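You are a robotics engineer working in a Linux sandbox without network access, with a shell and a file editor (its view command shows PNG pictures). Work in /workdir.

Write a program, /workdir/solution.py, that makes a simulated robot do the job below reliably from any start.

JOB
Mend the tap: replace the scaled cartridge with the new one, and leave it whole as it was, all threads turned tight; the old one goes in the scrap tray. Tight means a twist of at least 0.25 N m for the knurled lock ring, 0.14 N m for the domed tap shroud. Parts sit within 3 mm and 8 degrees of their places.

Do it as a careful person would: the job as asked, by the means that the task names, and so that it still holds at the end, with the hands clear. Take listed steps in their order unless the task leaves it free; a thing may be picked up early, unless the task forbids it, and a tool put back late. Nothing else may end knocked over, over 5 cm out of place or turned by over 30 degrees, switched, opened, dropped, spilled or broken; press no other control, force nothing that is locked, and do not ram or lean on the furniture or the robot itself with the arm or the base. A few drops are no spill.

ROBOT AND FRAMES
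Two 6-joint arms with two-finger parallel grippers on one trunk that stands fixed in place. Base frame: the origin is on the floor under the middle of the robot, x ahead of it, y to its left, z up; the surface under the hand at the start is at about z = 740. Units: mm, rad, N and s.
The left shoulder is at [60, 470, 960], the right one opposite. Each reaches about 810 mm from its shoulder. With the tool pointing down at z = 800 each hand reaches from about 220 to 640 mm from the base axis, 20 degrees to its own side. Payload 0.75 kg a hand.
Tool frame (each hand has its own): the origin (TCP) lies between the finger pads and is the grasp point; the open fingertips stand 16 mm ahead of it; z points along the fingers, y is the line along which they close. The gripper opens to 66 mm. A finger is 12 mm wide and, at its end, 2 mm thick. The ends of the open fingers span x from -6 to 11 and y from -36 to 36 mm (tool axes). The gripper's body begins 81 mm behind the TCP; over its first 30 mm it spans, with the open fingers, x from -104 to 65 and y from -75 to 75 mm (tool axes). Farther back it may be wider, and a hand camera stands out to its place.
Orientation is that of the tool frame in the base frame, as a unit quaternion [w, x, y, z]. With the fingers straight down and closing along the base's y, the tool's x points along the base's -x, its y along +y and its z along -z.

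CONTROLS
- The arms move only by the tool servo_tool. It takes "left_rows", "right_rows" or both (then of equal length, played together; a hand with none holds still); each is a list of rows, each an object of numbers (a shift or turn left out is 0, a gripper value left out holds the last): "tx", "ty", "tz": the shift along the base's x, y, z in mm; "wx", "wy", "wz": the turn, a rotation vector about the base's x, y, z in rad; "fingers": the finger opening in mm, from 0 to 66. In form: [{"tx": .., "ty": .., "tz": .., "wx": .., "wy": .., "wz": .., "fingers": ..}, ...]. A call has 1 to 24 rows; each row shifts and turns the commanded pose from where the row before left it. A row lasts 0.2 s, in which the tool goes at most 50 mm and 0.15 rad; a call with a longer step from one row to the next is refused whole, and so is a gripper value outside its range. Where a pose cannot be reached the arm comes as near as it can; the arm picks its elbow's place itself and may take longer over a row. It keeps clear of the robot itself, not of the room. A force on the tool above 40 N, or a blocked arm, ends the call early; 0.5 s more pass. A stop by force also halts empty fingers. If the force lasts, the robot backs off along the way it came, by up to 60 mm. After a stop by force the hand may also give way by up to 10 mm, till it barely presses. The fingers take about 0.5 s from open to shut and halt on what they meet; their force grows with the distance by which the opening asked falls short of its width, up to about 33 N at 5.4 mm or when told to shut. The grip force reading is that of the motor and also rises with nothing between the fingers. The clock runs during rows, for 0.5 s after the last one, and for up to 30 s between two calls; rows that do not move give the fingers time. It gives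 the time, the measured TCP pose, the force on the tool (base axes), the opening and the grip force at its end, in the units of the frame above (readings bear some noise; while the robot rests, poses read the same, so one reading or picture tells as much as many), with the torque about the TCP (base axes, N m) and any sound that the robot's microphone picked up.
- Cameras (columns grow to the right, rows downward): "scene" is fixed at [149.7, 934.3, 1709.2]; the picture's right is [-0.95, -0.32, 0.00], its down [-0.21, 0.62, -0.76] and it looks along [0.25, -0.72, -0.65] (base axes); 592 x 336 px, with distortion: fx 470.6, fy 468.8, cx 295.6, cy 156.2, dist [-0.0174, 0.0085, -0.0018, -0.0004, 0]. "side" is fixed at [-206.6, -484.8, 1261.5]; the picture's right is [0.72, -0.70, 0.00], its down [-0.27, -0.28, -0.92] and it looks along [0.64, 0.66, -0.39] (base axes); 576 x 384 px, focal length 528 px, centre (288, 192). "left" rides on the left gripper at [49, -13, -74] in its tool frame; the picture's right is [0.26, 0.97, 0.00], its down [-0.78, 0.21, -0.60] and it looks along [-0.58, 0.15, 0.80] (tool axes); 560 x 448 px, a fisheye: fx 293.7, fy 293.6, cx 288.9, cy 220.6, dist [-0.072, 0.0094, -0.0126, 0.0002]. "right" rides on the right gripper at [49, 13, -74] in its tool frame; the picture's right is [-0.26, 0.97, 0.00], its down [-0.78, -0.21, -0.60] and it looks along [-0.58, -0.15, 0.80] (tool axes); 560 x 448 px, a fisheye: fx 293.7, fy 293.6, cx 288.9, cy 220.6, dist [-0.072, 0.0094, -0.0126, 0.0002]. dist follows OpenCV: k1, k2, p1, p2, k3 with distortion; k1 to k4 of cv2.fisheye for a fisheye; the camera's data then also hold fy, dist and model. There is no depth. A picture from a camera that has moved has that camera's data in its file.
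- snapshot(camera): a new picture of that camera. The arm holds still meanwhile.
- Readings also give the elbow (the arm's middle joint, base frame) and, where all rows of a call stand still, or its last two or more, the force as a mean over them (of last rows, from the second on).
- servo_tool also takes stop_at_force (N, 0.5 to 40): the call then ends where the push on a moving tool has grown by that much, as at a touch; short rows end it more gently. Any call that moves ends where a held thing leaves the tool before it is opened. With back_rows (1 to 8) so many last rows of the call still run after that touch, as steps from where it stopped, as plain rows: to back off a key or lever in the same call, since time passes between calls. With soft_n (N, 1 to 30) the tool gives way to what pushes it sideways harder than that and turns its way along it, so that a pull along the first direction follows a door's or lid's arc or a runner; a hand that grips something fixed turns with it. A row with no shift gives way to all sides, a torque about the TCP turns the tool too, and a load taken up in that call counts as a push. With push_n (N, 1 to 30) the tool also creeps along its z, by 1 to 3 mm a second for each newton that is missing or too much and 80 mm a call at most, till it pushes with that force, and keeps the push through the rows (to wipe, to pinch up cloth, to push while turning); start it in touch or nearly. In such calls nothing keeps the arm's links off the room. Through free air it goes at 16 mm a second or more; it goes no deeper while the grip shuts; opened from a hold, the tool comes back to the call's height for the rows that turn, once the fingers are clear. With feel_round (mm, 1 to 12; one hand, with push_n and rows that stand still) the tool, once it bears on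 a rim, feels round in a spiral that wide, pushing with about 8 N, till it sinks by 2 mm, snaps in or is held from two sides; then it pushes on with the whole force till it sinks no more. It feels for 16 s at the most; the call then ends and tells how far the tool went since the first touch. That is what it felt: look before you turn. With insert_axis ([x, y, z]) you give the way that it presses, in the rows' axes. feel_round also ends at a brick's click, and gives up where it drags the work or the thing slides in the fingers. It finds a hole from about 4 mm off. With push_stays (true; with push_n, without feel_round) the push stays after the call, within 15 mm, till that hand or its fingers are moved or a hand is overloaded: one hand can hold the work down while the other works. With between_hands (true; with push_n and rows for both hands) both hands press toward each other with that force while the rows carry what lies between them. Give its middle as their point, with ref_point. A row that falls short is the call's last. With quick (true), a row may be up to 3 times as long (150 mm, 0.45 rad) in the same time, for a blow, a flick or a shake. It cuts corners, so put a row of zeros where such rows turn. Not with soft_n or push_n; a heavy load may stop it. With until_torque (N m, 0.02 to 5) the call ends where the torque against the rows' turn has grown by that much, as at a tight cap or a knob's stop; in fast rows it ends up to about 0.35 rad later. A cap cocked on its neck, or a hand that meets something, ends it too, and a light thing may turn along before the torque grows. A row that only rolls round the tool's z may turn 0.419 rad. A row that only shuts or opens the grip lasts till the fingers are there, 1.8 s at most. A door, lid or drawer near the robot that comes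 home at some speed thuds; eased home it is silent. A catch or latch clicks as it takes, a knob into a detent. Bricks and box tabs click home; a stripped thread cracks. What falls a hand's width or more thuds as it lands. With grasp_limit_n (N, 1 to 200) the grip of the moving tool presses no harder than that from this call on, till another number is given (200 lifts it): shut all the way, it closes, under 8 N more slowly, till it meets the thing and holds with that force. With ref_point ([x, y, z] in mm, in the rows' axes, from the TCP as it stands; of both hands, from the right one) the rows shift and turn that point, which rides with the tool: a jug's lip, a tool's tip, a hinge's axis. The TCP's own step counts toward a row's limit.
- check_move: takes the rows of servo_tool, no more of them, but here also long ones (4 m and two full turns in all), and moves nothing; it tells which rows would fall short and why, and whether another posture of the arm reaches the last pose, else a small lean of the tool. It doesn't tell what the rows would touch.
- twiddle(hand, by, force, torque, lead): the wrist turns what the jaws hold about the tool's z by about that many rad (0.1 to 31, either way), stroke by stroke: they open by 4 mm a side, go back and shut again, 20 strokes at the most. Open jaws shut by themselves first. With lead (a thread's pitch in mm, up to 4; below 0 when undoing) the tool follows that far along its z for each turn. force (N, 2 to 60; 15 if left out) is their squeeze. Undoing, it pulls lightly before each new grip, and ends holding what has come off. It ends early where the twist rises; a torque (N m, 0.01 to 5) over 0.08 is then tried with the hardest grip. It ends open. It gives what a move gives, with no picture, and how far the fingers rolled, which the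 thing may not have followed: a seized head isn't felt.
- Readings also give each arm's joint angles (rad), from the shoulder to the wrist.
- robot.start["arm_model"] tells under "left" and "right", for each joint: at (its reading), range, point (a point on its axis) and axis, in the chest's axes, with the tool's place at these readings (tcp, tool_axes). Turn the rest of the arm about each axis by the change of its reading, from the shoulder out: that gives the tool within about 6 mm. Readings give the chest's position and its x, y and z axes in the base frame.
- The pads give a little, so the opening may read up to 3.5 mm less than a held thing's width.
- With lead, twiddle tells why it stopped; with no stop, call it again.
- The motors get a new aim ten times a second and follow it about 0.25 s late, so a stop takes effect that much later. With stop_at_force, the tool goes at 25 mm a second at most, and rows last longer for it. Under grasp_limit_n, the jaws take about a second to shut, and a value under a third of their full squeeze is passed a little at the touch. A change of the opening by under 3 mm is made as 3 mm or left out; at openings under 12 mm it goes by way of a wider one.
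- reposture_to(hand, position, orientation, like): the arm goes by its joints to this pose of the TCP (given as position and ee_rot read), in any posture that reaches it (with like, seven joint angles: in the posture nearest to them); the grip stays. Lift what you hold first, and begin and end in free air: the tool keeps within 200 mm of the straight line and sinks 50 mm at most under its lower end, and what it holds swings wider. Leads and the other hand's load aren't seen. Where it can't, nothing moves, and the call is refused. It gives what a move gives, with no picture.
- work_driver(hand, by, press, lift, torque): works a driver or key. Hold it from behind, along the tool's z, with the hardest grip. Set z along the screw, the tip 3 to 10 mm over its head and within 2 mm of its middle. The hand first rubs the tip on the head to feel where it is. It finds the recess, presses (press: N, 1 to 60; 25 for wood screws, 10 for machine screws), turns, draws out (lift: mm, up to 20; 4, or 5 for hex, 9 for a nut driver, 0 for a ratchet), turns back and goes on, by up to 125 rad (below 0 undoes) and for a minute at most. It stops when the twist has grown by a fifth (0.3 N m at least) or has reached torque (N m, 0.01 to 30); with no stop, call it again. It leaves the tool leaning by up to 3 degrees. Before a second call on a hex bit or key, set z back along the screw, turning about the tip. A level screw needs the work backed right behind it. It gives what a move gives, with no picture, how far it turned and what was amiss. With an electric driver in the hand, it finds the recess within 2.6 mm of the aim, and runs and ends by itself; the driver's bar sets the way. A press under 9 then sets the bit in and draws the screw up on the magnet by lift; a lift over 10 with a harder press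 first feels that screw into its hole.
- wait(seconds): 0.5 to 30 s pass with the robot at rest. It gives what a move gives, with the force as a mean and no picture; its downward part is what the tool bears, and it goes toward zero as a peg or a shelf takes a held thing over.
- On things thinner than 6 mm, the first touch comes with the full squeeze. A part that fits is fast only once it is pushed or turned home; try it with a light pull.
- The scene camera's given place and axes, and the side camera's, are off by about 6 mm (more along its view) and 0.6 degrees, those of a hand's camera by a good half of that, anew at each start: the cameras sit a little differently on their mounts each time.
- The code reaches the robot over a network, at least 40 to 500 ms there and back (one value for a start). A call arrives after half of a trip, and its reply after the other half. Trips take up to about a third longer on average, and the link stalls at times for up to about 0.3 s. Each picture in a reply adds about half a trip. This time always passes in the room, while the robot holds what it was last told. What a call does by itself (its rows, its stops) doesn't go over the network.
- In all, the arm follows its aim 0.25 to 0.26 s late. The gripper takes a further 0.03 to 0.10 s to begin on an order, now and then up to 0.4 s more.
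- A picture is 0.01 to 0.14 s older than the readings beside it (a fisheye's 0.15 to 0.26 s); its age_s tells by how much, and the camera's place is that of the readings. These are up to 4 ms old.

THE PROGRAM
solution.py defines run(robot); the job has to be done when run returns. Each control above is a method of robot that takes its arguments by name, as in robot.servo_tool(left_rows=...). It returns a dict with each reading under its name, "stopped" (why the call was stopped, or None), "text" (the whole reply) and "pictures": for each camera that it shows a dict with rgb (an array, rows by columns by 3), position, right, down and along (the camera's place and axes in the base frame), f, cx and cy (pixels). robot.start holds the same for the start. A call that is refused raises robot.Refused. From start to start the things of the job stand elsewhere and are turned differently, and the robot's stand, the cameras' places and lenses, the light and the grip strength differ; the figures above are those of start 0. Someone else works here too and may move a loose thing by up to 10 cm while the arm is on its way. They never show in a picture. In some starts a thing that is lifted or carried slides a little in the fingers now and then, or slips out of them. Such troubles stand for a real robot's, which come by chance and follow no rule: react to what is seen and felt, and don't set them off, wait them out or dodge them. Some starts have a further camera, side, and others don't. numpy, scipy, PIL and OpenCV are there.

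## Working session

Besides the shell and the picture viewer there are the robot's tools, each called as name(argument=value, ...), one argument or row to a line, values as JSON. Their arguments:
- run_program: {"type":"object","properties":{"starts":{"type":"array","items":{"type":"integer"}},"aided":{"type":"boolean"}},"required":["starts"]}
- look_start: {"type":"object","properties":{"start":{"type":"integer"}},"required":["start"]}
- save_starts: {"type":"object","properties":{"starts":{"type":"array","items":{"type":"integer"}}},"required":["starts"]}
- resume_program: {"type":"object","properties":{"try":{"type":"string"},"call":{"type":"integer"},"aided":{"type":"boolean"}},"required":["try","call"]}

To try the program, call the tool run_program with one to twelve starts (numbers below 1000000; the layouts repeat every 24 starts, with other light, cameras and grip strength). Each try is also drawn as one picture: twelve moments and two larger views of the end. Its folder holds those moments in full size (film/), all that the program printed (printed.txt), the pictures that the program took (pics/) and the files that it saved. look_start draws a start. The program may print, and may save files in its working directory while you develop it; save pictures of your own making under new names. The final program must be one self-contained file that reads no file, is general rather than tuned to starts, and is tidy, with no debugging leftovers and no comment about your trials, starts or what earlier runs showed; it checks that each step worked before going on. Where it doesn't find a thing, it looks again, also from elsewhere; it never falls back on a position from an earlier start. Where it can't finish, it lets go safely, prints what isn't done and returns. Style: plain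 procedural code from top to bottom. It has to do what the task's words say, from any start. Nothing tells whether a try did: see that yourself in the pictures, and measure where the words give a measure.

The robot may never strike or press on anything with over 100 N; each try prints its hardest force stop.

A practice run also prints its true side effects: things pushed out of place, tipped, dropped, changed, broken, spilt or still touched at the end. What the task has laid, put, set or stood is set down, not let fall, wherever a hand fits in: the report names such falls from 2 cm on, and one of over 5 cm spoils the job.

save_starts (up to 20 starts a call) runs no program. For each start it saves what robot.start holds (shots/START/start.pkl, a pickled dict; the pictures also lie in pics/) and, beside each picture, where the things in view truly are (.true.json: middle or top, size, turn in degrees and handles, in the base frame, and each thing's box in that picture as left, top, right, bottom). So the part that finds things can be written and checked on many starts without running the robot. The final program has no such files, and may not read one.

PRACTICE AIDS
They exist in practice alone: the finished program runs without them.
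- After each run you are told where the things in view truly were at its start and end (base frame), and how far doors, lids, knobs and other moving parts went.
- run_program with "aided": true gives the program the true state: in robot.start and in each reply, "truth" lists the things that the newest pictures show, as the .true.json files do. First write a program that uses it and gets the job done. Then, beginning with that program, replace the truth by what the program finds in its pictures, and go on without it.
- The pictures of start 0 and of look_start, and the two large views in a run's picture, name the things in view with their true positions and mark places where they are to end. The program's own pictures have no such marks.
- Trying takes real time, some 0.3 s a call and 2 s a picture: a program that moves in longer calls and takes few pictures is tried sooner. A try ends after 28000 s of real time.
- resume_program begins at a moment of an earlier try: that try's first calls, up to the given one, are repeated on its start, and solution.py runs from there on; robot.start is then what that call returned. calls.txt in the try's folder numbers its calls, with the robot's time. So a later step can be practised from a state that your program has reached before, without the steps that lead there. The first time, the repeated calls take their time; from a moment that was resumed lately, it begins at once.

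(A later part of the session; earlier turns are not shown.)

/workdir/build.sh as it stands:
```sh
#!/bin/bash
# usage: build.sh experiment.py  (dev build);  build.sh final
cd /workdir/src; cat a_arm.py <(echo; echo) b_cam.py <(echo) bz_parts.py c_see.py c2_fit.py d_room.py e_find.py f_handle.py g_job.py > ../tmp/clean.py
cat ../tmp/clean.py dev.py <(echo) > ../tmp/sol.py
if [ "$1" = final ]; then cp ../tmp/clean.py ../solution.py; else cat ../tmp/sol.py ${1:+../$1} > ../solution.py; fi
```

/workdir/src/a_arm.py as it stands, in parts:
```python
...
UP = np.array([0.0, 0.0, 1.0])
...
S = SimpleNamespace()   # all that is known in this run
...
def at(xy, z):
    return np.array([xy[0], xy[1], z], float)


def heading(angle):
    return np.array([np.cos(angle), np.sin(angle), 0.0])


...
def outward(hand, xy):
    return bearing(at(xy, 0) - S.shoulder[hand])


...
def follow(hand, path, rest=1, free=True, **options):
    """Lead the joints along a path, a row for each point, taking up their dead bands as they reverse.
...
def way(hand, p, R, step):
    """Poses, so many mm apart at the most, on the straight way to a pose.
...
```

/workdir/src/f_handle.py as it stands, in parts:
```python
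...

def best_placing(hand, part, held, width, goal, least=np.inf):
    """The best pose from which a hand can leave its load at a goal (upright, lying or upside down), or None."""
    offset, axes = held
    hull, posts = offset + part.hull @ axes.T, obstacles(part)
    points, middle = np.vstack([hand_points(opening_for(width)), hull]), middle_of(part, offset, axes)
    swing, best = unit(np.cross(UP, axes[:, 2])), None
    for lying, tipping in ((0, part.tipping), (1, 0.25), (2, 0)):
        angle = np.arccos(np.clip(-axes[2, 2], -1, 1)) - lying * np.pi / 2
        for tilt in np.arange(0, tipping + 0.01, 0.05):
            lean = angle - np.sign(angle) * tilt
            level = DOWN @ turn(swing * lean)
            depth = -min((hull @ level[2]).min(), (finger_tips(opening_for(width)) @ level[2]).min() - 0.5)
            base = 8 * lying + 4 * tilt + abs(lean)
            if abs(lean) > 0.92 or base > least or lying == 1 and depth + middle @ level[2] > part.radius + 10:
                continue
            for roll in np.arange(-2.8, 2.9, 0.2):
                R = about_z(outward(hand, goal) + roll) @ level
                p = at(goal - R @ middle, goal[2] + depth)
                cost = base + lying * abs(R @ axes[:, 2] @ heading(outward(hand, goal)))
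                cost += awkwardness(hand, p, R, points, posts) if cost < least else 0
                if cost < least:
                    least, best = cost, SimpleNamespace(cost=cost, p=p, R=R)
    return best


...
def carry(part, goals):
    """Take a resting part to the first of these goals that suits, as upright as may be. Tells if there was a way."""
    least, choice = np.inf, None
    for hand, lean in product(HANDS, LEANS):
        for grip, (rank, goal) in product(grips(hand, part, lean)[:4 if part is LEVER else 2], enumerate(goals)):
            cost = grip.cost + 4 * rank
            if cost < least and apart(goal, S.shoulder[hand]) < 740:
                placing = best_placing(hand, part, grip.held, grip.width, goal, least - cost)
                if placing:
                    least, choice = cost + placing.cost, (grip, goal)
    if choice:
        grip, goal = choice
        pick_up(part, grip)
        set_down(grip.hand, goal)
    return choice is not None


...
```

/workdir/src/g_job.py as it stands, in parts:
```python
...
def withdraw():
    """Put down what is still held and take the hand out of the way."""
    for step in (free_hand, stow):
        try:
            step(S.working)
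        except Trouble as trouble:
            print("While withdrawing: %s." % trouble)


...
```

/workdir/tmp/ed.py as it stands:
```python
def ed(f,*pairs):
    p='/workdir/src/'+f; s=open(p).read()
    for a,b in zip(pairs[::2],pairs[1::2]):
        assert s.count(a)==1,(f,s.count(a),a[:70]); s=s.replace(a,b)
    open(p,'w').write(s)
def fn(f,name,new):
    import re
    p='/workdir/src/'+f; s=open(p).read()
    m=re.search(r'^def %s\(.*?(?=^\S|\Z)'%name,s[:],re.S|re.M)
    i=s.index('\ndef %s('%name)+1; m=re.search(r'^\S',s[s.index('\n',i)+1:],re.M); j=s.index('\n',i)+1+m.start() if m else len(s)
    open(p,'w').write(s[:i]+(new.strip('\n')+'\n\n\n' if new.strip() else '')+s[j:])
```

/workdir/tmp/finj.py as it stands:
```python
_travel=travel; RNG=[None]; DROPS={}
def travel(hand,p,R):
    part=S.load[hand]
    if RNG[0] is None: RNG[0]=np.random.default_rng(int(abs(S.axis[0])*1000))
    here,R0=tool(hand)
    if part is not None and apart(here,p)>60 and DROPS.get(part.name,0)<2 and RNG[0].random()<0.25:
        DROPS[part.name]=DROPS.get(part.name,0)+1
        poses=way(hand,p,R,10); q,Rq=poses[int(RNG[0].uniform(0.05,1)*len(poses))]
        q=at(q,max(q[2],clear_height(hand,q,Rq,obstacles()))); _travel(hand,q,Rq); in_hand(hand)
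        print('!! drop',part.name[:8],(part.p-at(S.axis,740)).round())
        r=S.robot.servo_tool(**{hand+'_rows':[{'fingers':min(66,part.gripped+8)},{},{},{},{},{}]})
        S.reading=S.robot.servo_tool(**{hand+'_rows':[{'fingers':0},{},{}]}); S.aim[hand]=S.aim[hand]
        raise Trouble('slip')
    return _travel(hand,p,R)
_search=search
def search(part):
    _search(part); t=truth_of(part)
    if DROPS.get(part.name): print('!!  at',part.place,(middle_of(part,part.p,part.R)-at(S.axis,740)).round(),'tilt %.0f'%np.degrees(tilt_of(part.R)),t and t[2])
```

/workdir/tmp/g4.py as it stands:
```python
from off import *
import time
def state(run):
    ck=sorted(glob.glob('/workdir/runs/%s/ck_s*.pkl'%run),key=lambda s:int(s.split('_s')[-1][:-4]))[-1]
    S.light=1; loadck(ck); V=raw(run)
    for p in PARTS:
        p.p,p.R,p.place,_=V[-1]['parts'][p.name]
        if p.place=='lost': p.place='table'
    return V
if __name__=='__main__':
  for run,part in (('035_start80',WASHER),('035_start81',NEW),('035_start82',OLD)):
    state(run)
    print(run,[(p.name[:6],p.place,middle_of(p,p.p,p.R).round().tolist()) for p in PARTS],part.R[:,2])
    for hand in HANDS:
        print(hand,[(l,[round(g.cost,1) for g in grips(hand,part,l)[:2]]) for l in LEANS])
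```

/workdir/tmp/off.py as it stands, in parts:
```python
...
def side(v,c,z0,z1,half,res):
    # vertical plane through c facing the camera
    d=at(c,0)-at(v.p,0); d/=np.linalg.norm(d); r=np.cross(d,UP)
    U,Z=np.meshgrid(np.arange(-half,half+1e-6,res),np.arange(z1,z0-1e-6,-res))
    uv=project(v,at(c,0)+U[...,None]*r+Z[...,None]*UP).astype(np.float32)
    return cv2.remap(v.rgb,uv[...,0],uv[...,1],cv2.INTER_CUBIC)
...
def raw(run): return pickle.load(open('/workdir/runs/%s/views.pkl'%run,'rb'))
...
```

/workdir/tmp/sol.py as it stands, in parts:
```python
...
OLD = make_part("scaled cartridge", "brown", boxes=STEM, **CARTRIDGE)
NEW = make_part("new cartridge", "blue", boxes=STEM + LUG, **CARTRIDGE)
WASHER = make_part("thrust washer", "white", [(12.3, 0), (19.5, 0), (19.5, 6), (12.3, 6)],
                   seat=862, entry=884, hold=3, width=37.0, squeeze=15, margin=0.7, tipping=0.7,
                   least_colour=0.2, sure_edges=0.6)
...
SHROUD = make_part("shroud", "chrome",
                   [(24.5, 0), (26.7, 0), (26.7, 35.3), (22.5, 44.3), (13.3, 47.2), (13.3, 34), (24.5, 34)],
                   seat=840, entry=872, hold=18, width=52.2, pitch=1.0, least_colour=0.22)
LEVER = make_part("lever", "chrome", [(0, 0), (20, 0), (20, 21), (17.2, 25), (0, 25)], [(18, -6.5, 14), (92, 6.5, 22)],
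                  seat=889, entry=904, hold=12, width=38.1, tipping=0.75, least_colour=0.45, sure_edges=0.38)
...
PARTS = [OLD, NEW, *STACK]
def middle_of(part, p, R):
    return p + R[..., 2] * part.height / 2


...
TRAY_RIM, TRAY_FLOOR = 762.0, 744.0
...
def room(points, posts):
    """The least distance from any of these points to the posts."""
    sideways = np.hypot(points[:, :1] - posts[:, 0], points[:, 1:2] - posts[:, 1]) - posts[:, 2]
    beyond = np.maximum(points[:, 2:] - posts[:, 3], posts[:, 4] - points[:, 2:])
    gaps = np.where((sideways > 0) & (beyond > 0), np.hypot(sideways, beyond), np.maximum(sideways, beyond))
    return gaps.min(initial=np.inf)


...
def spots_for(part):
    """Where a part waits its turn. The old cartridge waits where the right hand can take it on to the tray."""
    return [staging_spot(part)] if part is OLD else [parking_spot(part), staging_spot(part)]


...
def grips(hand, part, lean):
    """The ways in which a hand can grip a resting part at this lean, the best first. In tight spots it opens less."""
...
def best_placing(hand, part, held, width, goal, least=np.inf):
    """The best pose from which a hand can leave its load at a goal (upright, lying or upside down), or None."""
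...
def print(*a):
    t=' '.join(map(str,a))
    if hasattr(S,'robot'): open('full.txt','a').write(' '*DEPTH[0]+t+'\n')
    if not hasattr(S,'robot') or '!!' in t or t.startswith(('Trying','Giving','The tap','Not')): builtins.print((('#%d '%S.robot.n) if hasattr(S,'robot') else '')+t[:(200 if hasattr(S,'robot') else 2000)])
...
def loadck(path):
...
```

```bash
cd /workdir/tmp; cat > w3.py <<'E'
from g4 import *
run='052_start98'
S.light=1; loadck('/workdir/runs/%s/ck_s7.pkl'%run); V=raw(run)
for i in (162,170,186):
    for p in PARTS: p.p,p.R,p.place,_=V[i]['parts'][p.name]
    print(i,[(p.name[:6],p.place,middle_of(p,p.p,p.R).round().tolist()) for p in PARTS if p.place=='table'],NEW.R[:,2])
    goals=spots_for(NEW)
    for l in (0,0.6,0.7,0.8,0.9,-0.6,-0.7):
        gs=grips('left',NEW,l)
        out=[]
        for g in gs[:6]:
            pl=[best_placing('left',NEW,g.held,g.width,goal) for goal in goals]
            out.append((round(g.cost,1),round(float(g.held[1][2,2]),2),[x and round(x.cost,1) for x in pl]))
        print('  ',l,len(gs),out)
E
python w3.py
```

```text
162 [('scaled', 'table', [476.0, -145.0, 783.0]), ('new ca', 'table', [521.0, 369.0, 757.0]), ('thrust', 'table', [282.0, 236.0, 743.0]), ('lock r', 'table', [321.0, 381.0, 754.0]), ('hot li', 'table', [419.0, 380.0, 745.0]), ('shroud', 'table', [376.0, 282.0, 764.0]), ('lever', 'table', [446.0, 560.0, 752.0])] [-0.19 -0.98 -0.  ]
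   0 7 [(np.float64(0.3), 0.0, [np.float64(8.4), np.float64(8.5)]), (np.float64(0.3), 0.0, [np.float64(8.4), np.float64(8.5)]), (np.float64(1.3), 0.0, [np.float64(8.4), np.float64(8.5)]), (np.float64(1.3), 0.0, [np.float64(8.4), np.float64(8.5)]), (np.float64(1.3), 0.0, [np.float64(8.4), np.float64(8.5)]), (np.float64(2.7), 0.0, [np.float64(8.4), np.float64(8.5)])]
   0.6 4 [(np.float64(1.3), 0.57, [np.float64(9.3), np.float64(9.4)]), (np.float64(2.2), 0.57, [np.float64(9.3), np.float64(9.4)]), (np.float64(2.4), 0.57, [np.float64(9.3), np.float64(9.4)]), (np.float64(3.1), 0.57, [np.float64(9.3), np.float64(9.4)])]
   0.7 4 [(np.float64(1.4), 0.65, [np.float64(9.4), np.float64(9.6)]), (np.float64(2.3), 0.65, [np.float64(9.4), np.float64(9.5)]), (np.float64(2.5), 0.65, [np.float64(9.4), np.float64(9.6)]), (np.float64(3.2), 0.65, [np.float64(9.4), np.float64(9.6)])]
   0.8 4 [(np.float64(1.6), 0.72, [np.float64(9.6), np.float64(9.8)]), (np.float64(2.5), 0.72, [np.float64(9.6), np.float64(9.8)]), (np.float64(2.6), 0.72, [np.float64(9.6), np.float64(9.8)]), (np.float64(3.3), 0.72, [np.float64(9.6), np.float64(9.7)])]
   0.9 2 [(np.float64(2.5), 0.78, [np.float64(9.9), np.float64(10.2)]), (np.float64(4.9), 0.79, [np.float64(9.7), np.float64(10.1)])]
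   -0.6 6 [(np.float64(1.0), 0.57, [np.float64(9.1), np.float64(9.8)]), (np.float64(2.0), 0.57, [np.float64(9.1), np.float64(9.8)]), (np.float64(2.0), 0.57, [np.float64(9.1), np.float64(9.8)]), (np.float64(3.0), 0.57, [np.float64(9.1), np.float64(9.7)]), (np.float64(3.0), 0.57, [np.float64(9.1), np.float64(9.8)]), (np.float64(3.8), -0.56, [np.float64(2.0), np.float64(2.2)])]
   -0.7 5 [(np.float64(1.2), 0.65, [np.float64(9.2), np.float64(10.2)]), (np.float64(2.1), 0.65, [np.float64(9.2), np.float64(10.2)]), (np.float64(2.2), 0.65, [np.float64(9.2), np.float64(10.2)]), (np.float64(3.1), 0.65, [np.float64(9.2), np.float64(10.1)]), (np.float64(3.1), 0.65, [np.float64(9.2), np.float64(10.2)])]
170 [('scaled', 'table', [476.0, -145.0, 783.0]), ('new ca', 'table', [521.0, 370.0, 757.0]), ('thrust', 'table', [282.0, 236.0, 743.0]), ('lock r', 'table', [321.0, 381.0, 754.0]), ('hot li', 'table', [419.0, 380.0, 745.0]), ('shroud', 'table', [376.0, 282.0, 764.0]), ('lever', 'table', [446.0, 560.0, 752.0])] [-0.23 -0.97  0.  ]
   0 7 [(np.float64(0.3), -0.0, [np.float64(8.4), np.float64(8.5)]), (np.float64(0.3), -0.0, [np.float64(8.3), np.float64(8.5)]), (np.float64(1.3), -0.0, [np.float64(8.4), np.float64(8.5)]), (np.float64(1.3), -0.0, [np.float64(8.4), np.float64(8.5)]), (np.float64(1.3), -0.0, [np.float64(8.3), np.float64(8.5)]), (np.float64(2.4), -0.0, [np.float64(8.3), np.float64(8.5)])]
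   0.6 5 [(np.float64(1.3), 0.56, [np.float64(9.3), np.float64(9.4)]), (np.float64(2.2), 0.56, [np.float64(9.3), np.float64(9.4)]), (np.float64(2.3), 0.56, [np.float64(9.3), np.float64(9.4)]), (np.float64(3.1), 0.56, [np.float64(9.3), np.float64(9.4)]), (np.float64(3.9), -0.56, [np.float64(1.7), np.float64(2.2)])]
   0.7 4 [(np.float64(1.4), 0.64, [np.float64(9.4), np.float64(9.5)]), (np.float64(2.3), 0.64, [np.float64(9.4), np.float64(9.5)]), (np.float64(2.5), 0.64, [np.float64(9.4), np.float64(9.5)]), (np.float64(3.3), 0.64, [np.float64(9.4), np.float64(9.6)])]
   0.8 4 [(np.float64(1.6), 0.72, [np.float64(9.6), np.float64(9.8)]), (np.float64(2.5), 0.72, [np.float64(9.6), np.float64(9.8)]), (np.float64(2.6), 0.72, [np.float64(9.6), np.float64(9.8)]), (np.float64(3.4), 0.72, [np.float64(9.6), np.float64(9.7)])]
   0.9 3 [(np.float64(2.5), 0.78, [np.float64(9.9), np.float64(10.2)]), (np.float64(4.4), 0.78, [np.float64(9.9), np.float64(10.2)]), (np.float64(4.9), 0.78, [np.float64(9.7), np.float64(10.1)])]
   -0.6 7 [(np.float64(1.0), 0.56, [np.float64(9.1), np.float64(9.8)]), (np.float64(2.0), 0.56, [np.float64(9.1), np.float64(9.8)]), (np.float64(2.0), 0.56, [np.float64(9.1), np.float64(9.8)]), (np.float64(3.0), 0.56, [np.float64(9.1), np.float64(9.7)]), (np.float64(3.0), 0.56, [np.float64(9.1), np.float64(9.8)]), (np.float64(3.5), -0.57, [np.float64(2.0), np.float64(2.1)])]
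   -0.7 6 [(np.float64(1.2), 0.64, [np.float64(9.2), np.float64(10.1)]), (np.float64(2.1), 0.64, [np.float64(9.2), np.float64(10.1)]), (np.float64(2.1), 0.64, [np.float64(9.2), np.float64(10.2)]), (np.float64(3.1), 0.64, [np.float64(9.2), np.float64(10.1)]), (np.float64(3.1), 0.64, [np.float64(9.2), np.float64(10.1)]), (np.float64(5.0), -0.64, [np.float64(1.6), np.float64(1.8)])]
186 [('scaled', 'table', [476.0, -145.0, 783.0]), ('new ca', 'table', [516.0, 371.0, 757.0]), ('thrust', 'table', [282.0, 236.0, 743.0]), ('lock r', 'table', [321.0, 381.0, 754.0]), ('hot li', 'table', [419.0, 380.0, 745.0]), ('shroud', 'table', [376.0, 282.0, 764.0]), ('lever', 'table', [446.0, 560.0, 752.0])] [ 0.25  0.97 -0.04]
   0 7 [(np.float64(0.3), 0.04, [np.float64(8.4), np.float64(8.6)]), (np.float64(0.3), 0.04, [np.float64(8.4), np.float64(8.5)]), (np.float64(1.3), 0.04, [np.float64(8.4), np.float64(8.6)]), (np.float64(1.3), 0.04, [np.float64(8.4), np.float64(8.6)]), (np.float64(1.3), 0.04, [np.float64(8.4), np.float64(8.5)]), (np.float64(1.4), 0.04, [np.float64(8.4), np.float64(8.5)])]
   0.6 5 [(np.float64(1.3), -0.53, [np.float64(1.8), np.float64(3.5)]), (np.float64(2.2), -0.53, [np.float64(1.8), np.float64(3.7)]), (np.float64(2.3), -0.53, [np.float64(1.8), np.float64(3.6)]), (np.float64(2.7), 0.59, [np.float64(9.4), np.float64(9.5)]), (np.float64(3.2), -0.53, [np.float64(1.8), np.float64(3.9)])]
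   0.7 5 [(np.float64(1.4), -0.62, [np.float64(1.4), np.float64(2.0)]), (np.float64(2.3), -0.62, [np.float64(1.4), np.float64(2.0)]), (np.float64(2.5), -0.62, [np.float64(1.4), np.float64(2.0)]), (np.float64(3.3), -0.61, [np.float64(1.4), np.float64(2.2)]), (np.float64(3.5), 0.67, [np.float64(9.5), np.float64(9.6)])]
   0.8 5 [(np.float64(1.6), -0.69, [np.float64(1.2), np.float64(1.6)]), (np.float64(2.5), -0.69, [np.float64(1.2), np.float64(1.6)]), (np.float64(2.6), -0.69, [np.float64(1.2), np.float64(1.6)]), (np.float64(3.4), -0.69, [np.float64(1.3), np.float64(1.8)]), (np.float64(4.1), 0.74, [np.float64(9.6), np.float64(9.9)])]
   0.9 2 [(np.float64(2.7), -0.76, [np.float64(1.1), np.float64(1.4)]), (np.float64(5.2), -0.76, [np.float64(1.1), np.float64(1.5)])]
   -0.6 7 [(np.float64(1.0), -0.53, [np.float64(2.1), np.float64(2.2)]), (np.float64(2.0), -0.53, [np.float64(2.1), np.float64(2.2)]), (np.float64(2.0), -0.53, [np.float64(2.1), np.float64(2.2)]), (np.float64(2.6), 0.59, [np.float64(9.1), np.float64(9.9)]), (np.float64(3.0), -0.53, [np.float64(2.1), np.float64(2.3)]), (np.float64(3.1), 0.6, [np.float64(9.1), np.float64(9.9)])]
   -0.7 7 [(np.float64(1.1), -0.62, [np.float64(1.7), np.float64(1.8)]), (np.float64(2.1), -0.62, [np.float64(1.7), np.float64(1.8)]), (np.float64(2.1), -0.62, [np.float64(1.7), np.float64(1.8)]), (np.float64(3.1), -0.61, [np.float64(1.7), np.float64(1.9)]), (np.float64(3.2), -0.61, [np.float64(1.7), np.float64(1.8)]), (np.float64(3.3), 0.67, [np.float64(9.2), np.float64(10.3)])]
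```

```bash
cd /workdir/tmp; python - <<'E'
from ed import *
ed('f_handle.py','''def best_placing(hand, part, held, width, goal, least=np.inf):
''','''def hard_to_right(hand, goal, top, posts):
    """What speaks against a part lying with its top this way. To stand it up, a hand has to lean in from that side."""
    return abs(top @ heading(outward(hand, goal))) + 0.02 * max(0, 100 - room(goal + 100 * (top + UP)[None], posts))


def best_placing(hand, part, held, width, goal, least=np.inf):
''','''                cost = base + lying * abs(R @ axes[:, 2] @ heading(outward(hand, goal)))
''','''                cost = base + (hard_to_right(hand, goal, R @ axes[:, 2], posts) if lying == 1 else 0)
''','''product(grips(hand, part, lean)[:4 if part is LEVER else 2], enumerate(goals))''','''product(grips(hand, part, lean)[:8], enumerate(goals))''')
ed('g_job.py','''    for step in (free_hand, stow):
''','''    for step in (free_hand, free_hand, stow):
''')
E
cd ..; ./build.sh; cd tmp; cat > w4.py <<'E'
from g4 import *
import off as O
def fake_pick(part,grip): O.G=grip
def fake_set(hand,goal):
    g=O.G; pl=best_placing(hand,O.P,g.held,g.width,goal); print('    ',hand,'lean',g.lean,'cost %.1f'%g.cost,'goal',goal,'placing %.1f'%pl.cost,'top',(pl.R@g.held[1][:,2]).round(2))
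O.pick_up=fake_pick; O.set_down=fake_set
for run,k,part,ids in (('052_start98',7,NEW,(124,154,162,170)),('052_start101',11,SHROUD,(69,82,92)),('052_start103',8,WASHER,(62,100)),('052_start98',6,OLD,())):
    S.light=1; loadck('/workdir/runs/%s/ck_s%d.pkl'%(run,k)); V=raw(run); O.P=part
    for i in ids:
        for p in PARTS: p.p,p.R,p.place,_=V[i]['parts'][p.name]
        t=time.time(); carry(part,spots_for(part)); print(run,i,part.R[:,2].round(2),'%.1fs'%(time.time()-t))
    if not ids:
        t=time.time(); carry(part,[at(S.tray[0],TRAY_FLOOR),*spots_for(part)]); print(run,part.R[:,2].round(2),'%.1fs'%(time.time()-t))
E
python w4.py
```

```text
     left lean 0.0 cost 2.1 goal [520. 370. 740.] placing 8.4 top [ 0.18  0.98 -0.  ]
052_start98 124 [ 0.97  0.25 -0.01] 0.7s
     left lean 0.0 cost 0.1 goal [520. 370. 740.] placing 8.4 top [ 0.24  0.97 -0.  ]
052_start98 154 [-0.94  0.35 -0.01] 1.0s
     left lean -0.6 cost 3.8 goal [520. 370. 740.] placing 2.0 top [-0.04 -0.09  1.  ]
052_start98 162 [-0.19 -0.98 -0.  ] 1.4s
     left lean -0.6 cost 3.5 goal [520. 370. 740.] placing 2.0 top [-0.04 -0.09  1.  ]
052_start98 170 [-0.23 -0.97  0.  ] 1.7s
     left lean -0.35 cost 2.1 goal [380. 300. 740.] placing 0.1 top [-0.  0.  1.]
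052_start101 69 [0.08 0.45 0.89] 2.7s
     left lean -0.7 cost 1.0 goal [380. 300. 740.] placing 9.7 top [ 0.44  0.9  -0.  ]
052_start101 82 [ 0.01  0.   -1.  ] 9.4s
     left lean 0.8 cost 1.6 goal [380. 300. 740.] placing 1.0 top [-0. -0.  1.]
052_start101 92 [-0.65 -0.76 -0.01] 4.5s
     left lean 0.0 cost 0.0 goal [470. 340. 740.] placing 0.2 top [-0.  0.  1.]
052_start103 62 [ 0.11 -0.03  0.99] 2.3s
     left lean 0.35 cost 1.0 goal [470. 340. 740.] placing 0.6 top [ 0.04 -0.02  1.  ]
052_start103 100 [0. 0. 1.] 3.6s
     right lean 0.6 cost 2.1 goal [ 474. -143.  744.] placing 1.8 top [-0.04  0.09  1.  ]
052_start98 [-0.62 -0.79 -0.01] 1.8s
```

```bash
cd /workdir
./build.sh tmp/finj.py
```

```text
(no output)
```

run_program(
  starts=[104,105,106,107,108,109,110,111],
  aided=true,
)

```text
start 104: the program ran to its end; ended at 2309 s after 1225 calls; force stops 0; side effects: none; picture: runs/053_start104/film.png
truly, at the start (base frame, mm): new cartridge middle [367.0, 128.0, 779.0], turned -164.0 degrees; domed tap shroud middle [470.0, 135.0, 864.0], turned -90.0 degrees; tap lever middle [434.0, 135.0, 902.0], turned -90.0 degrees; scrap tray top [426.0, -50.0, 744.0], turned -122.0 degrees; scrap tray middle [426.0, -50.0, 751.0], turned -122.0 degrees; tap leaflet middle [676.0, -66.0, 873.0], turned -99.0 degrees
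truly, at the end (base frame, mm): new cartridge middle [468.0, 135.0, 865.0], turned -91.0 degrees; domed tap shroud middle [470.0, 135.0, 864.0], turned 133.0 degrees; tap lever middle [434.0, 135.0, 902.0], turned -90.0 degrees; scaled cartridge middle [427.0, -51.0, 761.0], turned -27.0 degrees; scrap tray top [426.0, -50.0, 744.0], turned -122.0 degrees; scrap tray middle [426.0, -50.0, 751.0], turned -122.0 degrees
#209 !! drop lock rin [-151.   94.  109.]
#211 Trying again: slip.
#247 !!  at table [-156.   90.   14.] tilt 0 0
#298 !! drop scaled c [-66. -53. 105.]
#300 Trying again: slip.
#337 !!  at table [ -98. -101.   17.] tilt 90 90
#358 !! drop scaled c [-79. -89. 118.]
#360 Trying again: slip.
#398 !!  at table [-133. -143.   17.] tilt 91 90
#442 !!  at table [ -45. -186.   21.] tilt 91 90
#595 Trying again: the part slipped out of the fingers.
#609 !!  at table [-155.   82.   14.] tilt 0 0
#786 !! drop shroud [-30.  61. 163.]
#788 Trying again: slip.
#824 !!  at table [-254.  410.   27.] tilt 91 90
#859 !!  at table [-60. 159.  28.] tilt 89 90
#905 !! drop shroud [-50. 111.  99.]
#907 Trying again: slip.
#987 !!  at table [ 79. 144.  24.] tilt 180 180
#1022 !!  at table [-82. 163.  28.] tilt 90 90
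#1143 Trying again: the lever is not where it was.
#1214 The tap is mended.

start 105: the program ran to its end; ended at 2586 s after 1349 calls; force stops 0; side effects: none; picture: runs/053_start105/film.png
truly, at the start (base frame, mm): new cartridge middle [396.0, -23.0, 779.0], turned 143.0 degrees; domed tap shroud middle [470.0, 135.0, 864.0], turned -90.0 degrees; tap lever middle [434.0, 135.0, 902.0], turned -90.0 degrees; scrap tray top [475.0, -140.0, 744.0], turned -90.0 degrees; scrap tray middle [475.0, -140.0, 751.0], turned -90.0 degrees
truly, at the end (base frame, mm): new cartridge middle [468.0, 135.0, 865.0], turned -90.0 degrees; domed tap shroud middle [470.0, 135.0, 864.0], turned -14.0 degrees; tap lever middle [434.0, 134.0, 902.0], turned -89.0 degrees; scaled cartridge middle [473.0, -139.0, 783.0], turned 179.0 degrees; scrap tray top [475.0, -140.0, 744.0], turned -90.0 degrees; scrap tray middle [475.0, -140.0, 751.0], turned -90.0 degrees
#136 !! drop shroud [-94. 146. 106.]
#138 Trying again: slip.
#174 !!  at table [-168.  186.   24.] tilt 180 180
#245 !! drop lock rin [-97.  58. 105.]
#247 Trying again: slip.
#283 !!  at table [-62. 123.  14.] tilt 179 180
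#446 !! drop new cart [-17.  52. 140.]
#448 Trying again: slip.
#484 !!  at table [-16.  52.  67.] tilt 0 0
#495 !!  at table [-16.  52.  67.] tilt 0 0
#624 !! drop lock rin [-103.   96.  139.]
#626 Trying again: slip.
#676 !!  at table [-67. 127.  14.] tilt 179 180
#710 !!  at table [-131.   78.   24.] tilt 89 90
#745 !!  at table [-137.   80.   14.] tilt 0 0
#854 Trying again: the hot limit ring is not where it was.
#984 !!  at table [-98. 151.  27.] tilt 91 90
#1130 !! drop lever [ -7. 109. 136.]
#1132 Trying again: slip.
#1168 !!  at table [-153.  240.   12.] tilt 177 180
#1182 !! drop lever [-140.  243.  139.]
#1184 Trying again: slip.
#1220 !!  at table [-164.  290.   12.] tilt 179 180
#1254 !!  at table [-17. 422.  20.] tilt 91 90
#1290 !!  at table [-18. 405.  12.] tilt 0 0
#1338 The tap is mended.

start 106: the program ran to its end; ended at 1400 s after 681 calls; force stops 0; side effects: none; picture: runs/053_start106/film.png
truly, at the start (base frame, mm): new cartridge middle [472.0, -16.0, 779.0], turned 69.0 degrees; domed tap shroud middle [470.0, 135.0, 864.0], turned -90.0 degrees; tap lever middle [434.0, 135.0, 902.0], turned -90.0 degrees; scrap tray top [475.0, -140.0, 744.0], turned -90.0 degrees; scrap tray middle [475.0, -140.0, 751.0], turned -90.0 degrees
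truly, at the end (base frame, mm): 
#231 !! drop lock rin [-130.   99.  106.]
#233 Trying again: slip.
#269 !!  at table [-169.   51.   15.] tilt 179 None
#431 Trying again: the part slipped out of the fingers.
#479 Trying again: no hand can take hold of the new cartridge.
#504 Trying again: no hand can take hold of the new cartridge.
#528 Trying again: no hand can take hold of the new cartridge.
#553 Trying again: no hand can take hold of the new cartridge.
#579 Trying again: no hand can take hold of the new cartridge.
#606 Trying again: no hand can take hold of the new cartridge.
#620 Trying again: the left arm did not get where it was sent.
#645 Trying again: no hand can take hold of the new cartridge.
#671 Trying again: no hand can take hold of the new cartridge.
#671 Giving up: no hand can take hold of the new cartridge.
#681 Not done: put on the new cartridge.
#681 Not done: put on the thrust washer.
#681 Not done: put on the lock ring.
#681 Not done: put on the hot limit ring.
#681 Not done: put on the shroud.
#681 Not done: put on the lever.

start 107: the program ran to its end; ended at 2425 s after 1279 calls; force stops 0; side effects: none; picture: runs/053_start107/film.png
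truly, at the start (base frame, mm): new cartridge middle [325.0, 108.0, 779.0], turned -164.0 degrees; domed tap shroud middle [470.0, 135.0, 864.0], turned -90.0 degrees; tap lever middle [434.0, 135.0, 902.0], turned -90.0 degrees; scrap tray top [475.0, -140.0, 744.0], turned -90.0 degrees; scrap tray middle [475.0, -140.0, 751.0], turned -90.0 degrees
truly, at the end (base frame, mm): new cartridge middle [468.0, 135.0, 865.0], turned -89.0 degrees; domed tap shroud middle [470.0, 135.0, 864.0], turned 74.0 degrees; tap lever middle [434.0, 136.0, 902.0], turned -91.0 degrees; scaled cartridge middle [476.0, -139.0, 783.0], turned 107.0 degrees; scrap tray top [475.0, -140.0, 744.0], turned -90.0 degrees; scrap tray middle [475.0, -140.0, 751.0], turned -90.0 degrees
#303 !! drop scaled c [ -63. -212.  103.]
#305 Trying again: slip.
#346 !!  at table [-114. -224.   17.] tilt 90 90
#484 !! drop thrust w [-18. 171. 101.]
#486 Trying again: slip.
#522 !!  at table [-18. 171.   3.] tilt 0 0
#702 !! drop hot limi [-27.  44. 166.]
#704 Trying again: slip.
#786 !!  at table [-34.  37.  32.] tilt 0 0
#862 Trying again: the shroud is not where it was.
#888 Trying again: the part slipped out of the fingers.
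#918 !! drop shroud [ -1.  -3. 186.]
#920 Trying again: slip.
#934 !!  at tap [  5. -12. 145.] tilt 28 28
#986 Trying again: the part slipped out of the fingers.
#1000 !!  at table [-96. 155.  24.] tilt 0 0
#1110 !! drop lever [-20. 297.  99.]
#1112 Trying again: slip.
#1148 !!  at table [-102.  392.   12.] tilt 178 180
#1162 !! drop lever [-86. 388. 138.]
#1164 Trying again: slip.
#1201 !!  at table [123. 478.  12.] tilt 0 0
#1268 The tap is mended.

start 108: the program ran to its end; ended at 4588 s after 1778 calls; force stops 0; side effects: tap shroud on the floor; picture: runs/053_start108/film.png
truly, at the start (base frame, mm): new cartridge middle [328.0, 108.0, 779.0], turned -165.0 degrees; domed tap shroud middle [470.0, 135.0, 864.0], turned -90.0 degrees; tap lever middle [434.0, 135.0, 902.0], turned -90.0 degrees; scrap tray top [475.0, -140.0, 744.0], turned -90.0 degrees; scrap tray middle [475.0, -140.0, 751.0], turned -90.0 degrees
truly, at the end (base frame, mm): new cartridge middle [328.0, 108.0, 779.0], turned -165.0 degrees; hot limit ring middle [470.0, 135.0, 876.0], turned -90.0 degrees; knurled lock ring middle [470.0, 135.0, 858.0], turned -90.0 degrees; domed tap shroud middle [538.0, 1848.0, 27.0], turned 163.0 degrees; tap lever middle [423.0, 562.0, 752.0], turned -100.0 degrees; scaled cartridge middle [469.0, 135.0, 865.0], turned -90.0 degrees; scrap tray top [475.0, -140.0, 744.0], turned -90.0 degrees; scrap tray middle [475.0, -140.0, 751.0], turned -90.0 degrees
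#150 !! drop shroud [-16.  35. 192.]
#152 Trying again: slip.
#340 Trying again: the shroud cannot be found.
#517 Trying again: the shroud cannot be found.
#688 Trying again: the shroud cannot be found.
#868 Trying again: the shroud cannot be found.
#1046 Trying again: the shroud cannot be found.
#1227 Trying again: the shroud cannot be found.
#1412 Trying again: the shroud cannot be found.
#1587 Trying again: the shroud cannot be found.
#1767 Trying again: the shroud cannot be found.
#1767 Giving up: the shroud cannot be found.
#1778 Not done: take off the shroud.
#1778 Not done: take off the hot limit ring.
#1778 Not done: take off the lock ring.
#1778 Not done: take off the thrust washer.
#1778 Not done: take off the scaled cartridge.
#1778 Not done: scrap the scaled cartridge.
#1778 Not done: put on the new cartridge.
#1778 Not done: put on the thrust washer.
#1778 Not done: put on the lock ring.
#1778 Not done: put on the hot limit ring.
#1778 Not done: put on the shroud.
#1778 Not done: put on the lever.

start 109: the program ran to its end; ended at 5031 s after 2329 calls; force stops 0; side effects: none; picture: runs/053_start109/film.png
truly, at the start (base frame, mm): new cartridge middle [528.0, 14.0, 779.0], turned 98.0 degrees; domed tap shroud middle [470.0, 135.0, 864.0], turned -90.0 degrees; tap lever middle [434.0, 135.0, 902.0], turned -90.0 degrees; scrap tray top [475.0, -140.0, 744.0], turned -90.0 degrees; scrap tray middle [475.0, -140.0, 751.0], turned -90.0 degrees
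truly, at the end (base frame, mm): new cartridge middle [468.0, 135.0, 865.0], turned -90.0 degrees; hot limit ring middle [470.0, 135.0, 876.0], turned -96.0 degrees; knurled lock ring middle [470.0, 135.0, 858.0], turned 180.0 degrees; domed tap shroud middle [674.0, -24.0, 767.0], turned 93.0 degrees; tap lever middle [554.0, 251.0, 752.0], turned -70.0 degrees; scaled cartridge middle [473.0, -140.0, 783.0], turned -174.0 degrees; scrap tray top [475.0, -140.0, 744.0], turned -90.0 degrees; scrap tray middle [475.0, -140.0, 751.0], turned -90.0 degrees
#71 Trying again: the part slipped out of the fingers.
#264 !! drop thrust w [-130.  240.  106.]
#266 Trying again: slip.
#302 !!  at table [-136.  260.    3.] tilt 0 0
#513 !! drop thrust w [-51. 100. 116.]
#515 Trying again: slip.
#551 !!  at table [-50.  99.   3.] tilt 0 0
#568 Trying again: the part slipped out of the fingers.
#582 !!  at tap [ -0.  -3. 144.] tilt 12 35
#813 Trying again: the hot limit ring is not where it was.
#918 !! drop shroud [-23.  34. 182.]
#920 Trying again: slip.
#1090 Trying again: the shroud cannot be found.
#1260 Trying again: the shroud cannot be found.
#1426 !!  at table [-251.  667.   27.] tilt 99 90
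#1432 Trying again: the shroud is not where it was.
#1603 Trying again: the shroud cannot be found.
#1618 !!  at table [-245.  676.   27.] tilt 97 90
#1625 Trying again: the shroud is not where it was.
#1796 Trying again: the shroud cannot be found.
#1968 Trying again: the shroud cannot be found.
#2143 Trying again: the shroud cannot be found.
#2318 Trying again: the shroud cannot be found.
#2318 Giving up: the shroud cannot be found.
#2329 Not done: put on the shroud.
#2329 Not done: put on the lever.

start 110: the program ran to its end; ended at 2196 s after 1133 calls; force stops 1, the hardest at 40 N; side effects: none; picture: runs/053_start110/film.png
truly, at the start (base frame, mm): new cartridge middle [448.0, 38.0, 779.0], turned -10.0 degrees; domed tap shroud middle [520.0, 135.0, 864.0], turned -90.0 degrees; tap lever middle [484.0, 135.0, 902.0], turned -90.0 degrees; scrap tray top [525.0, -140.0, 744.0], turned -90.0 degrees; scrap tray middle [525.0, -140.0, 751.0], turned -90.0 degrees
truly, at the end (base frame, mm): new cartridge middle [518.0, 135.0, 865.0], turned -90.0 degrees; domed tap shroud middle [520.0, 135.0, 864.0], turned 143.0 degrees; tap lever middle [484.0, 135.0, 902.0], turned -91.0 degrees; scaled cartridge middle [526.0, -139.0, 783.0], turned -167.0 degrees; scrap tray top [525.0, -140.0, 744.0], turned -90.0 degrees; scrap tray middle [525.0, -140.0, 751.0], turned -90.0 degrees
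#139 !! drop shroud [-26.  32. 189.]
#141 Trying again: slip.
#187 !!  at table [-158.  187.   24.] tilt 0 0
#202 !! drop hot limi [-59. 153. 104.]
#204 Trying again: slip.
#240 !!  at table [-57. 152.   4.] tilt 0 0
#329 !! drop thrust w [-29. 103. 115.]
#331 Trying again: slip.
#367 !!  at table [-27. 102.   3.] tilt 0 0
#588 Trying again: the lock ring is not where it was.
#790 !! drop shroud [-108.  129.  100.]
#792 Trying again: slip.
#828 !!  at table [-189.  147.   24.] tilt 180 180
#864 !!  at table [-140.  174.   27.] tilt 89 90
#1033 !! drop lever [-57. 385. 102.]
#1035 Trying again: slip.
#1071 !!  at table [-81. 382.  12.] tilt 0 0
#1122 The tap is mended.

start 111: the program ran to its end; ended at 3121 s after 1592 calls; force stops 2, the hardest at 42 N; side effects: none; picture: runs/053_start111/film.png
truly, at the start (base frame, mm): new cartridge middle [512.0, 13.0, 779.0], turned 159.0 degrees; domed tap shroud middle [470.0, 135.0, 864.0], turned -90.0 degrees; tap lever middle [434.0, 135.0, 902.0], turned -90.0 degrees; scrap tray top [475.0, -140.0, 744.0], turned -90.0 degrees; scrap tray middle [475.0, -140.0, 751.0], turned -90.0 degrees
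truly, at the end (base frame, mm): new cartridge middle [469.0, 135.0, 865.0], turned -91.0 degrees; thrust washer middle [576.0, 246.0, 743.0], turned -138.0 degrees; hot limit ring middle [304.0, 234.0, 744.0], turned -134.0 degrees; knurled lock ring middle [469.0, 434.0, 754.0], turned 157.0 degrees; domed tap shroud middle [383.0, 306.0, 764.0], turned 154.0 degrees; tap lever middle [415.0, 557.0, 752.0], turned -76.0 degrees; scaled cartridge middle [484.0, -149.0, 783.0], turned 52.0 degrees; scrap tray top [475.0, -140.0, 744.0], turned -90.0 degrees; scrap tray middle [475.0, -140.0, 751.0], turned -90.0 degrees
#221 !! drop lock rin [-14. 235. 111.]
#223 Trying again: slip.
#259 !!  at table [  2. 299.  15.] tilt 179 180
#279 !! drop thrust w [-38.  88. 132.]
#281 Trying again: slip.
#317 !!  at table [-24.  93.   3.] tilt 0 0
#333 !! drop scaled c [-80. -88. 105.]
#335 Trying again: slip.
#374 !!  at table [ -52. -146.   17.] tilt 89 90
#424 !!  at table [  10. -282.   43.] tilt 0 0
#558 !! drop thrust w [-58. 160. 102.]
#560 Trying again: slip.
#601 Trying again: the right arm did not get where it was sent.
#714 !!  at table [108. 110.   3.] tilt 0 180
#714 Trying again: no hand can take hold of the thrust washer.
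#837 !!  at table [108. 110.   3.] tilt 0 180
#837 Trying again: no hand can take hold of the thrust washer.
#959 !!  at table [108. 109.   3.] tilt 0 180
#959 Trying again: no hand can take hold of the thrust washer.
#1080 !!  at table [108. 109.   3.] tilt 0 180
#1080 Trying again: no hand can take hold of the thrust washer.
#1204 !!  at table [108. 110.   3.] tilt 0 180
#1204 Trying again: no hand can take hold of the thrust washer.
#1331 !!  at table [108. 110.   3.] tilt 0 180
#1331 Trying again: no hand can take hold of the thrust washer.
#1458 !!  at table [108. 110.   3.] tilt 0 180
#1458 Trying again: no hand can take hold of the thrust washer.
#1581 !!  at table [108. 109.   3.] tilt 0 180
#1581 Trying again: no hand can take hold of the thrust washer.
#1581 Giving up: no hand can take hold of the thrust washer.
#1592 Not done: put on the thrust washer.
#1592 Not done: put on the lock ring.
#1592 Not done: put on the hot limit ring.
#1592 Not done: put on the shroud.
#1592 Not done: put on the lever.
```

```bash
cd /workdir; grep -n "~#" runs/053_start1*/full.txt | grep -v "heard" | cut -c1-230; echo; grep -n -B12 -A14 "#431" runs/053_start106/full.txt | cut -c1-200 | tail -32; tail -45 runs/053_start106/full.txt | cut -c1-200
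```

```text
runs/053_start104/full.txt:113:     ~#595 stopped in row 5 (left hand): the held thing left the tool; the commanded pose is now the measured one
runs/053_start106/full.txt:78:    ~#431 stopped in row 6 (left hand): the held thing left the tool; the commanded pose is now the measured one
runs/053_start107/full.txt:169:    ~#888 stopped in row 1 (left hand): the held thing left the tool; the commanded pose is now the measured one
runs/053_start107/full.txt:196:     ~#986 stopped in row 5 (left hand): the held thing left the tool; the commanded pose is now the measured one
runs/053_start109/full.txt:106:    ~#568 stopped in row 1 (left hand): the held thing left the tool; the commanded pose is now the measured one
runs/053_start110/full.txt:88:     ~#517 stopped in row 16 (left hand): the force on the tool passed its limit at 40 N (the readings are from after the stop); the commanded pose is now the measured one
runs/053_start111/full.txt:100:     ~#528 stopped in row 18 (left hand): the force on the tool passed its limit at 42 N (the readings are from after the stop); the commanded pose is now the measured one
runs/053_start111/full.txt:117:     ~#601 stopped in row 13 (right hand): the force on the tool passed its limit at 40 N (the readings are from after the stop); the commanded pose is now the measured on

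66- ferry(new cartridge) #380
67-  carry(new cartridge, [[550. 390. 740.] [350.   0. 740.]]) #380
68-   pick_up(new cartridge, left lean 0.35 cost 0.9) #380
69-    fit locate new cartridge v32 OK e 0.51 c 0.87 mid [465.9 -22.9 779. ] tilt 0.0 moved [-0.1  0.2  0. ] | true d [ 0.  -0.3 -0. ] tilt 0 dyaw -1
70-   set_down(left, [550. 390. 740.]) #396
71-    fit see_load new cartridge v33 OK e 0.44 c 0.59 mid [547.9 389.8 805. ] tilt 0.7 moved [-0.5  1.3  0.8] | true d [ 0.6 -0.2 -0. ] tilt 0 dyaw -0
72-    fit locate new cartridge v34 OK e 0.50 c 0.85 mid [553. 388. 779.] tilt 0.0 moved [ 0.3 -0.   0. ] | true d [ 0.4 -0.4 -0. ] tilt 0 dyaw -1
73- search(new cartridge) #409
74-  fit_near(new cartridge, [553. 388. 779.]) #409
75-   fit fit_near new cartridge v37 OK e 0.48 c 0.88 mid [552.9 387.8 779.1] tilt 0.1 moved [-0.1 -0.2  0.1] | true d [ 0.5 -0.2 -0.1] tilt 0 dyaw -1
76- pick_up(new cartridge, left lean 0.00 cost 0.3) #419
77-  fit locate new cartridge v38 OK e 0.50 c 0.84 mid [552.8 387.8 779. ] tilt 0.0 moved [-0.1  0.   0. ] | true d [ 0.6 -0.2 -0. ] tilt 0 dyaw -0
78:    ~#431 stopped in row 6 (left hand): the held thing left the tool; the commanded pose is now the measured one
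79-Trying again: the part slipped out of the fingers.
80:free_hand(left) #431
81-search(new cartridge) #435
82- fit_near(new cartridge, [618 312]) #458
83-  fit fit_near new cartridge v47 OK e 0.46 c 0.80 mid [625.4 312.2 756.2] tilt 90.8 moved [  67.9  -72.1 -130.3] | true d [-0.6 -2.   1.8] tilt 90
84-put_on(new cartridge) #468
85- take_off(new cartridge) #468
86- search(new cartridge) #468
87-  fit_near(new cartridge, [625. 312. 756.]) #468
88-   fit fit_near new cartridge v50 OK e 0.47 c 0.80 mid [625.3 312.2 756.1] tilt 91.9 moved [-0.1 -0.  -0.1] | true d [-0.5 -1.9  1.9] tilt 90
89- ferry(new cartridge) #479
90-  carry(new cartridge, [[550. 390. 740.] [350.   0. 740.]]) #479
91-Trying again: no hand can take hold of the new cartridge.
92-free_hand(left) #479
93-search(new cartridge) #483
94- fit_near(new cartridge, [625. 312. 756.]) #483
 take_off(new cartridge) #595
 search(new cartridge) #595
  fit_near(new cartridge, [625. 312. 756.]) #595
   fit fit_near new cartridge v80 OK e 0.46 c 0.80 mid [625.3 312.2 755.9] tilt 91.6 moved [-0.  -0.  -0.2] | true d [-0.5 -2.   2.1] tilt 90
 ferry(new cartridge) #606
  carry(new cartridge, [[550. 390. 740.] [350.   0. 740.]]) #606
Trying again: no hand can take hold of the new cartridge.
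free_hand(left) #606
search(new cartridge) #610
 fit_near(new cartridge, [625. 312. 756.]) #610
Trying again: the left arm did not get where it was sent.
free_hand(left) #620
search(new cartridge) #624
 fit_near(new cartridge, [625. 312. 756.]) #624
  fit fit_near new cartridge v85 OK e 0.45 c 0.80 mid [625.2 312.3 756. ] tilt 91.7 moved [-0.1  0.1  0.1] | true d [-0.4 -2.1  2. ] tilt 90
put_on(new cartridge) #635
 take_off(new cartridge) #635
 search(new cartridge) #635
  fit_near(new cartridge, [625. 312. 756.]) #635
   fit fit_near new cartridge v88 OK e 0.46 c 0.80 mid [625.2 312.3 755.9] tilt 91.7 moved [ 0.1 -0.  -0.1] | true d [-0.4 -2.   2.1] tilt 90
 ferry(new cartridge) #645
  carry(new cartridge, [[550. 390. 740.] [350.   0. 740.]]) #645
Trying again: no hand can take hold of the new cartridge.
free_hand(left) #645
search(new cartridge) #649
 fit_near(new cartridge, [625. 312. 756.]) #649
  fit fit_near new cartridge v91 OK e 0.46 c 0.80 mid [625.1 312.2 756. ] tilt 92.0 moved [-0.1 -0.   0.1] | true d [-0.4 -2.   2. ] tilt 90
put_on(new cartridge) #660
 take_off(new cartridge) #660
 search(new cartridge) #660
  fit_near(new cartridge, [625. 312. 756.]) #660
   fit fit_near new cartridge v94 OK e 0.46 c 0.80 mid [625.2 312.2 756. ] tilt 91.7 moved [ 0.1 -0.  -0. ] | true d [-0.5 -2.   2. ] tilt 90
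 ferry(new cartridge) #671
  carry(new cartridge, [[550. 390. 740.] [350.   0. 740.]]) #671
Trying again: no hand can take hold of the new cartridge.
Giving up: no hand can take hold of the new cartridge.
free_hand(left) #671
free_hand(left) #675
Not done: put on the new cartridge.
Not done: put on the thrust washer.
Not done: put on the lock ring.
Not done: put on the hot limit ring.
Not done: put on the shroud.
Not done: put on the lever.
cpu 315 calls 681 views 95 mem 244
```

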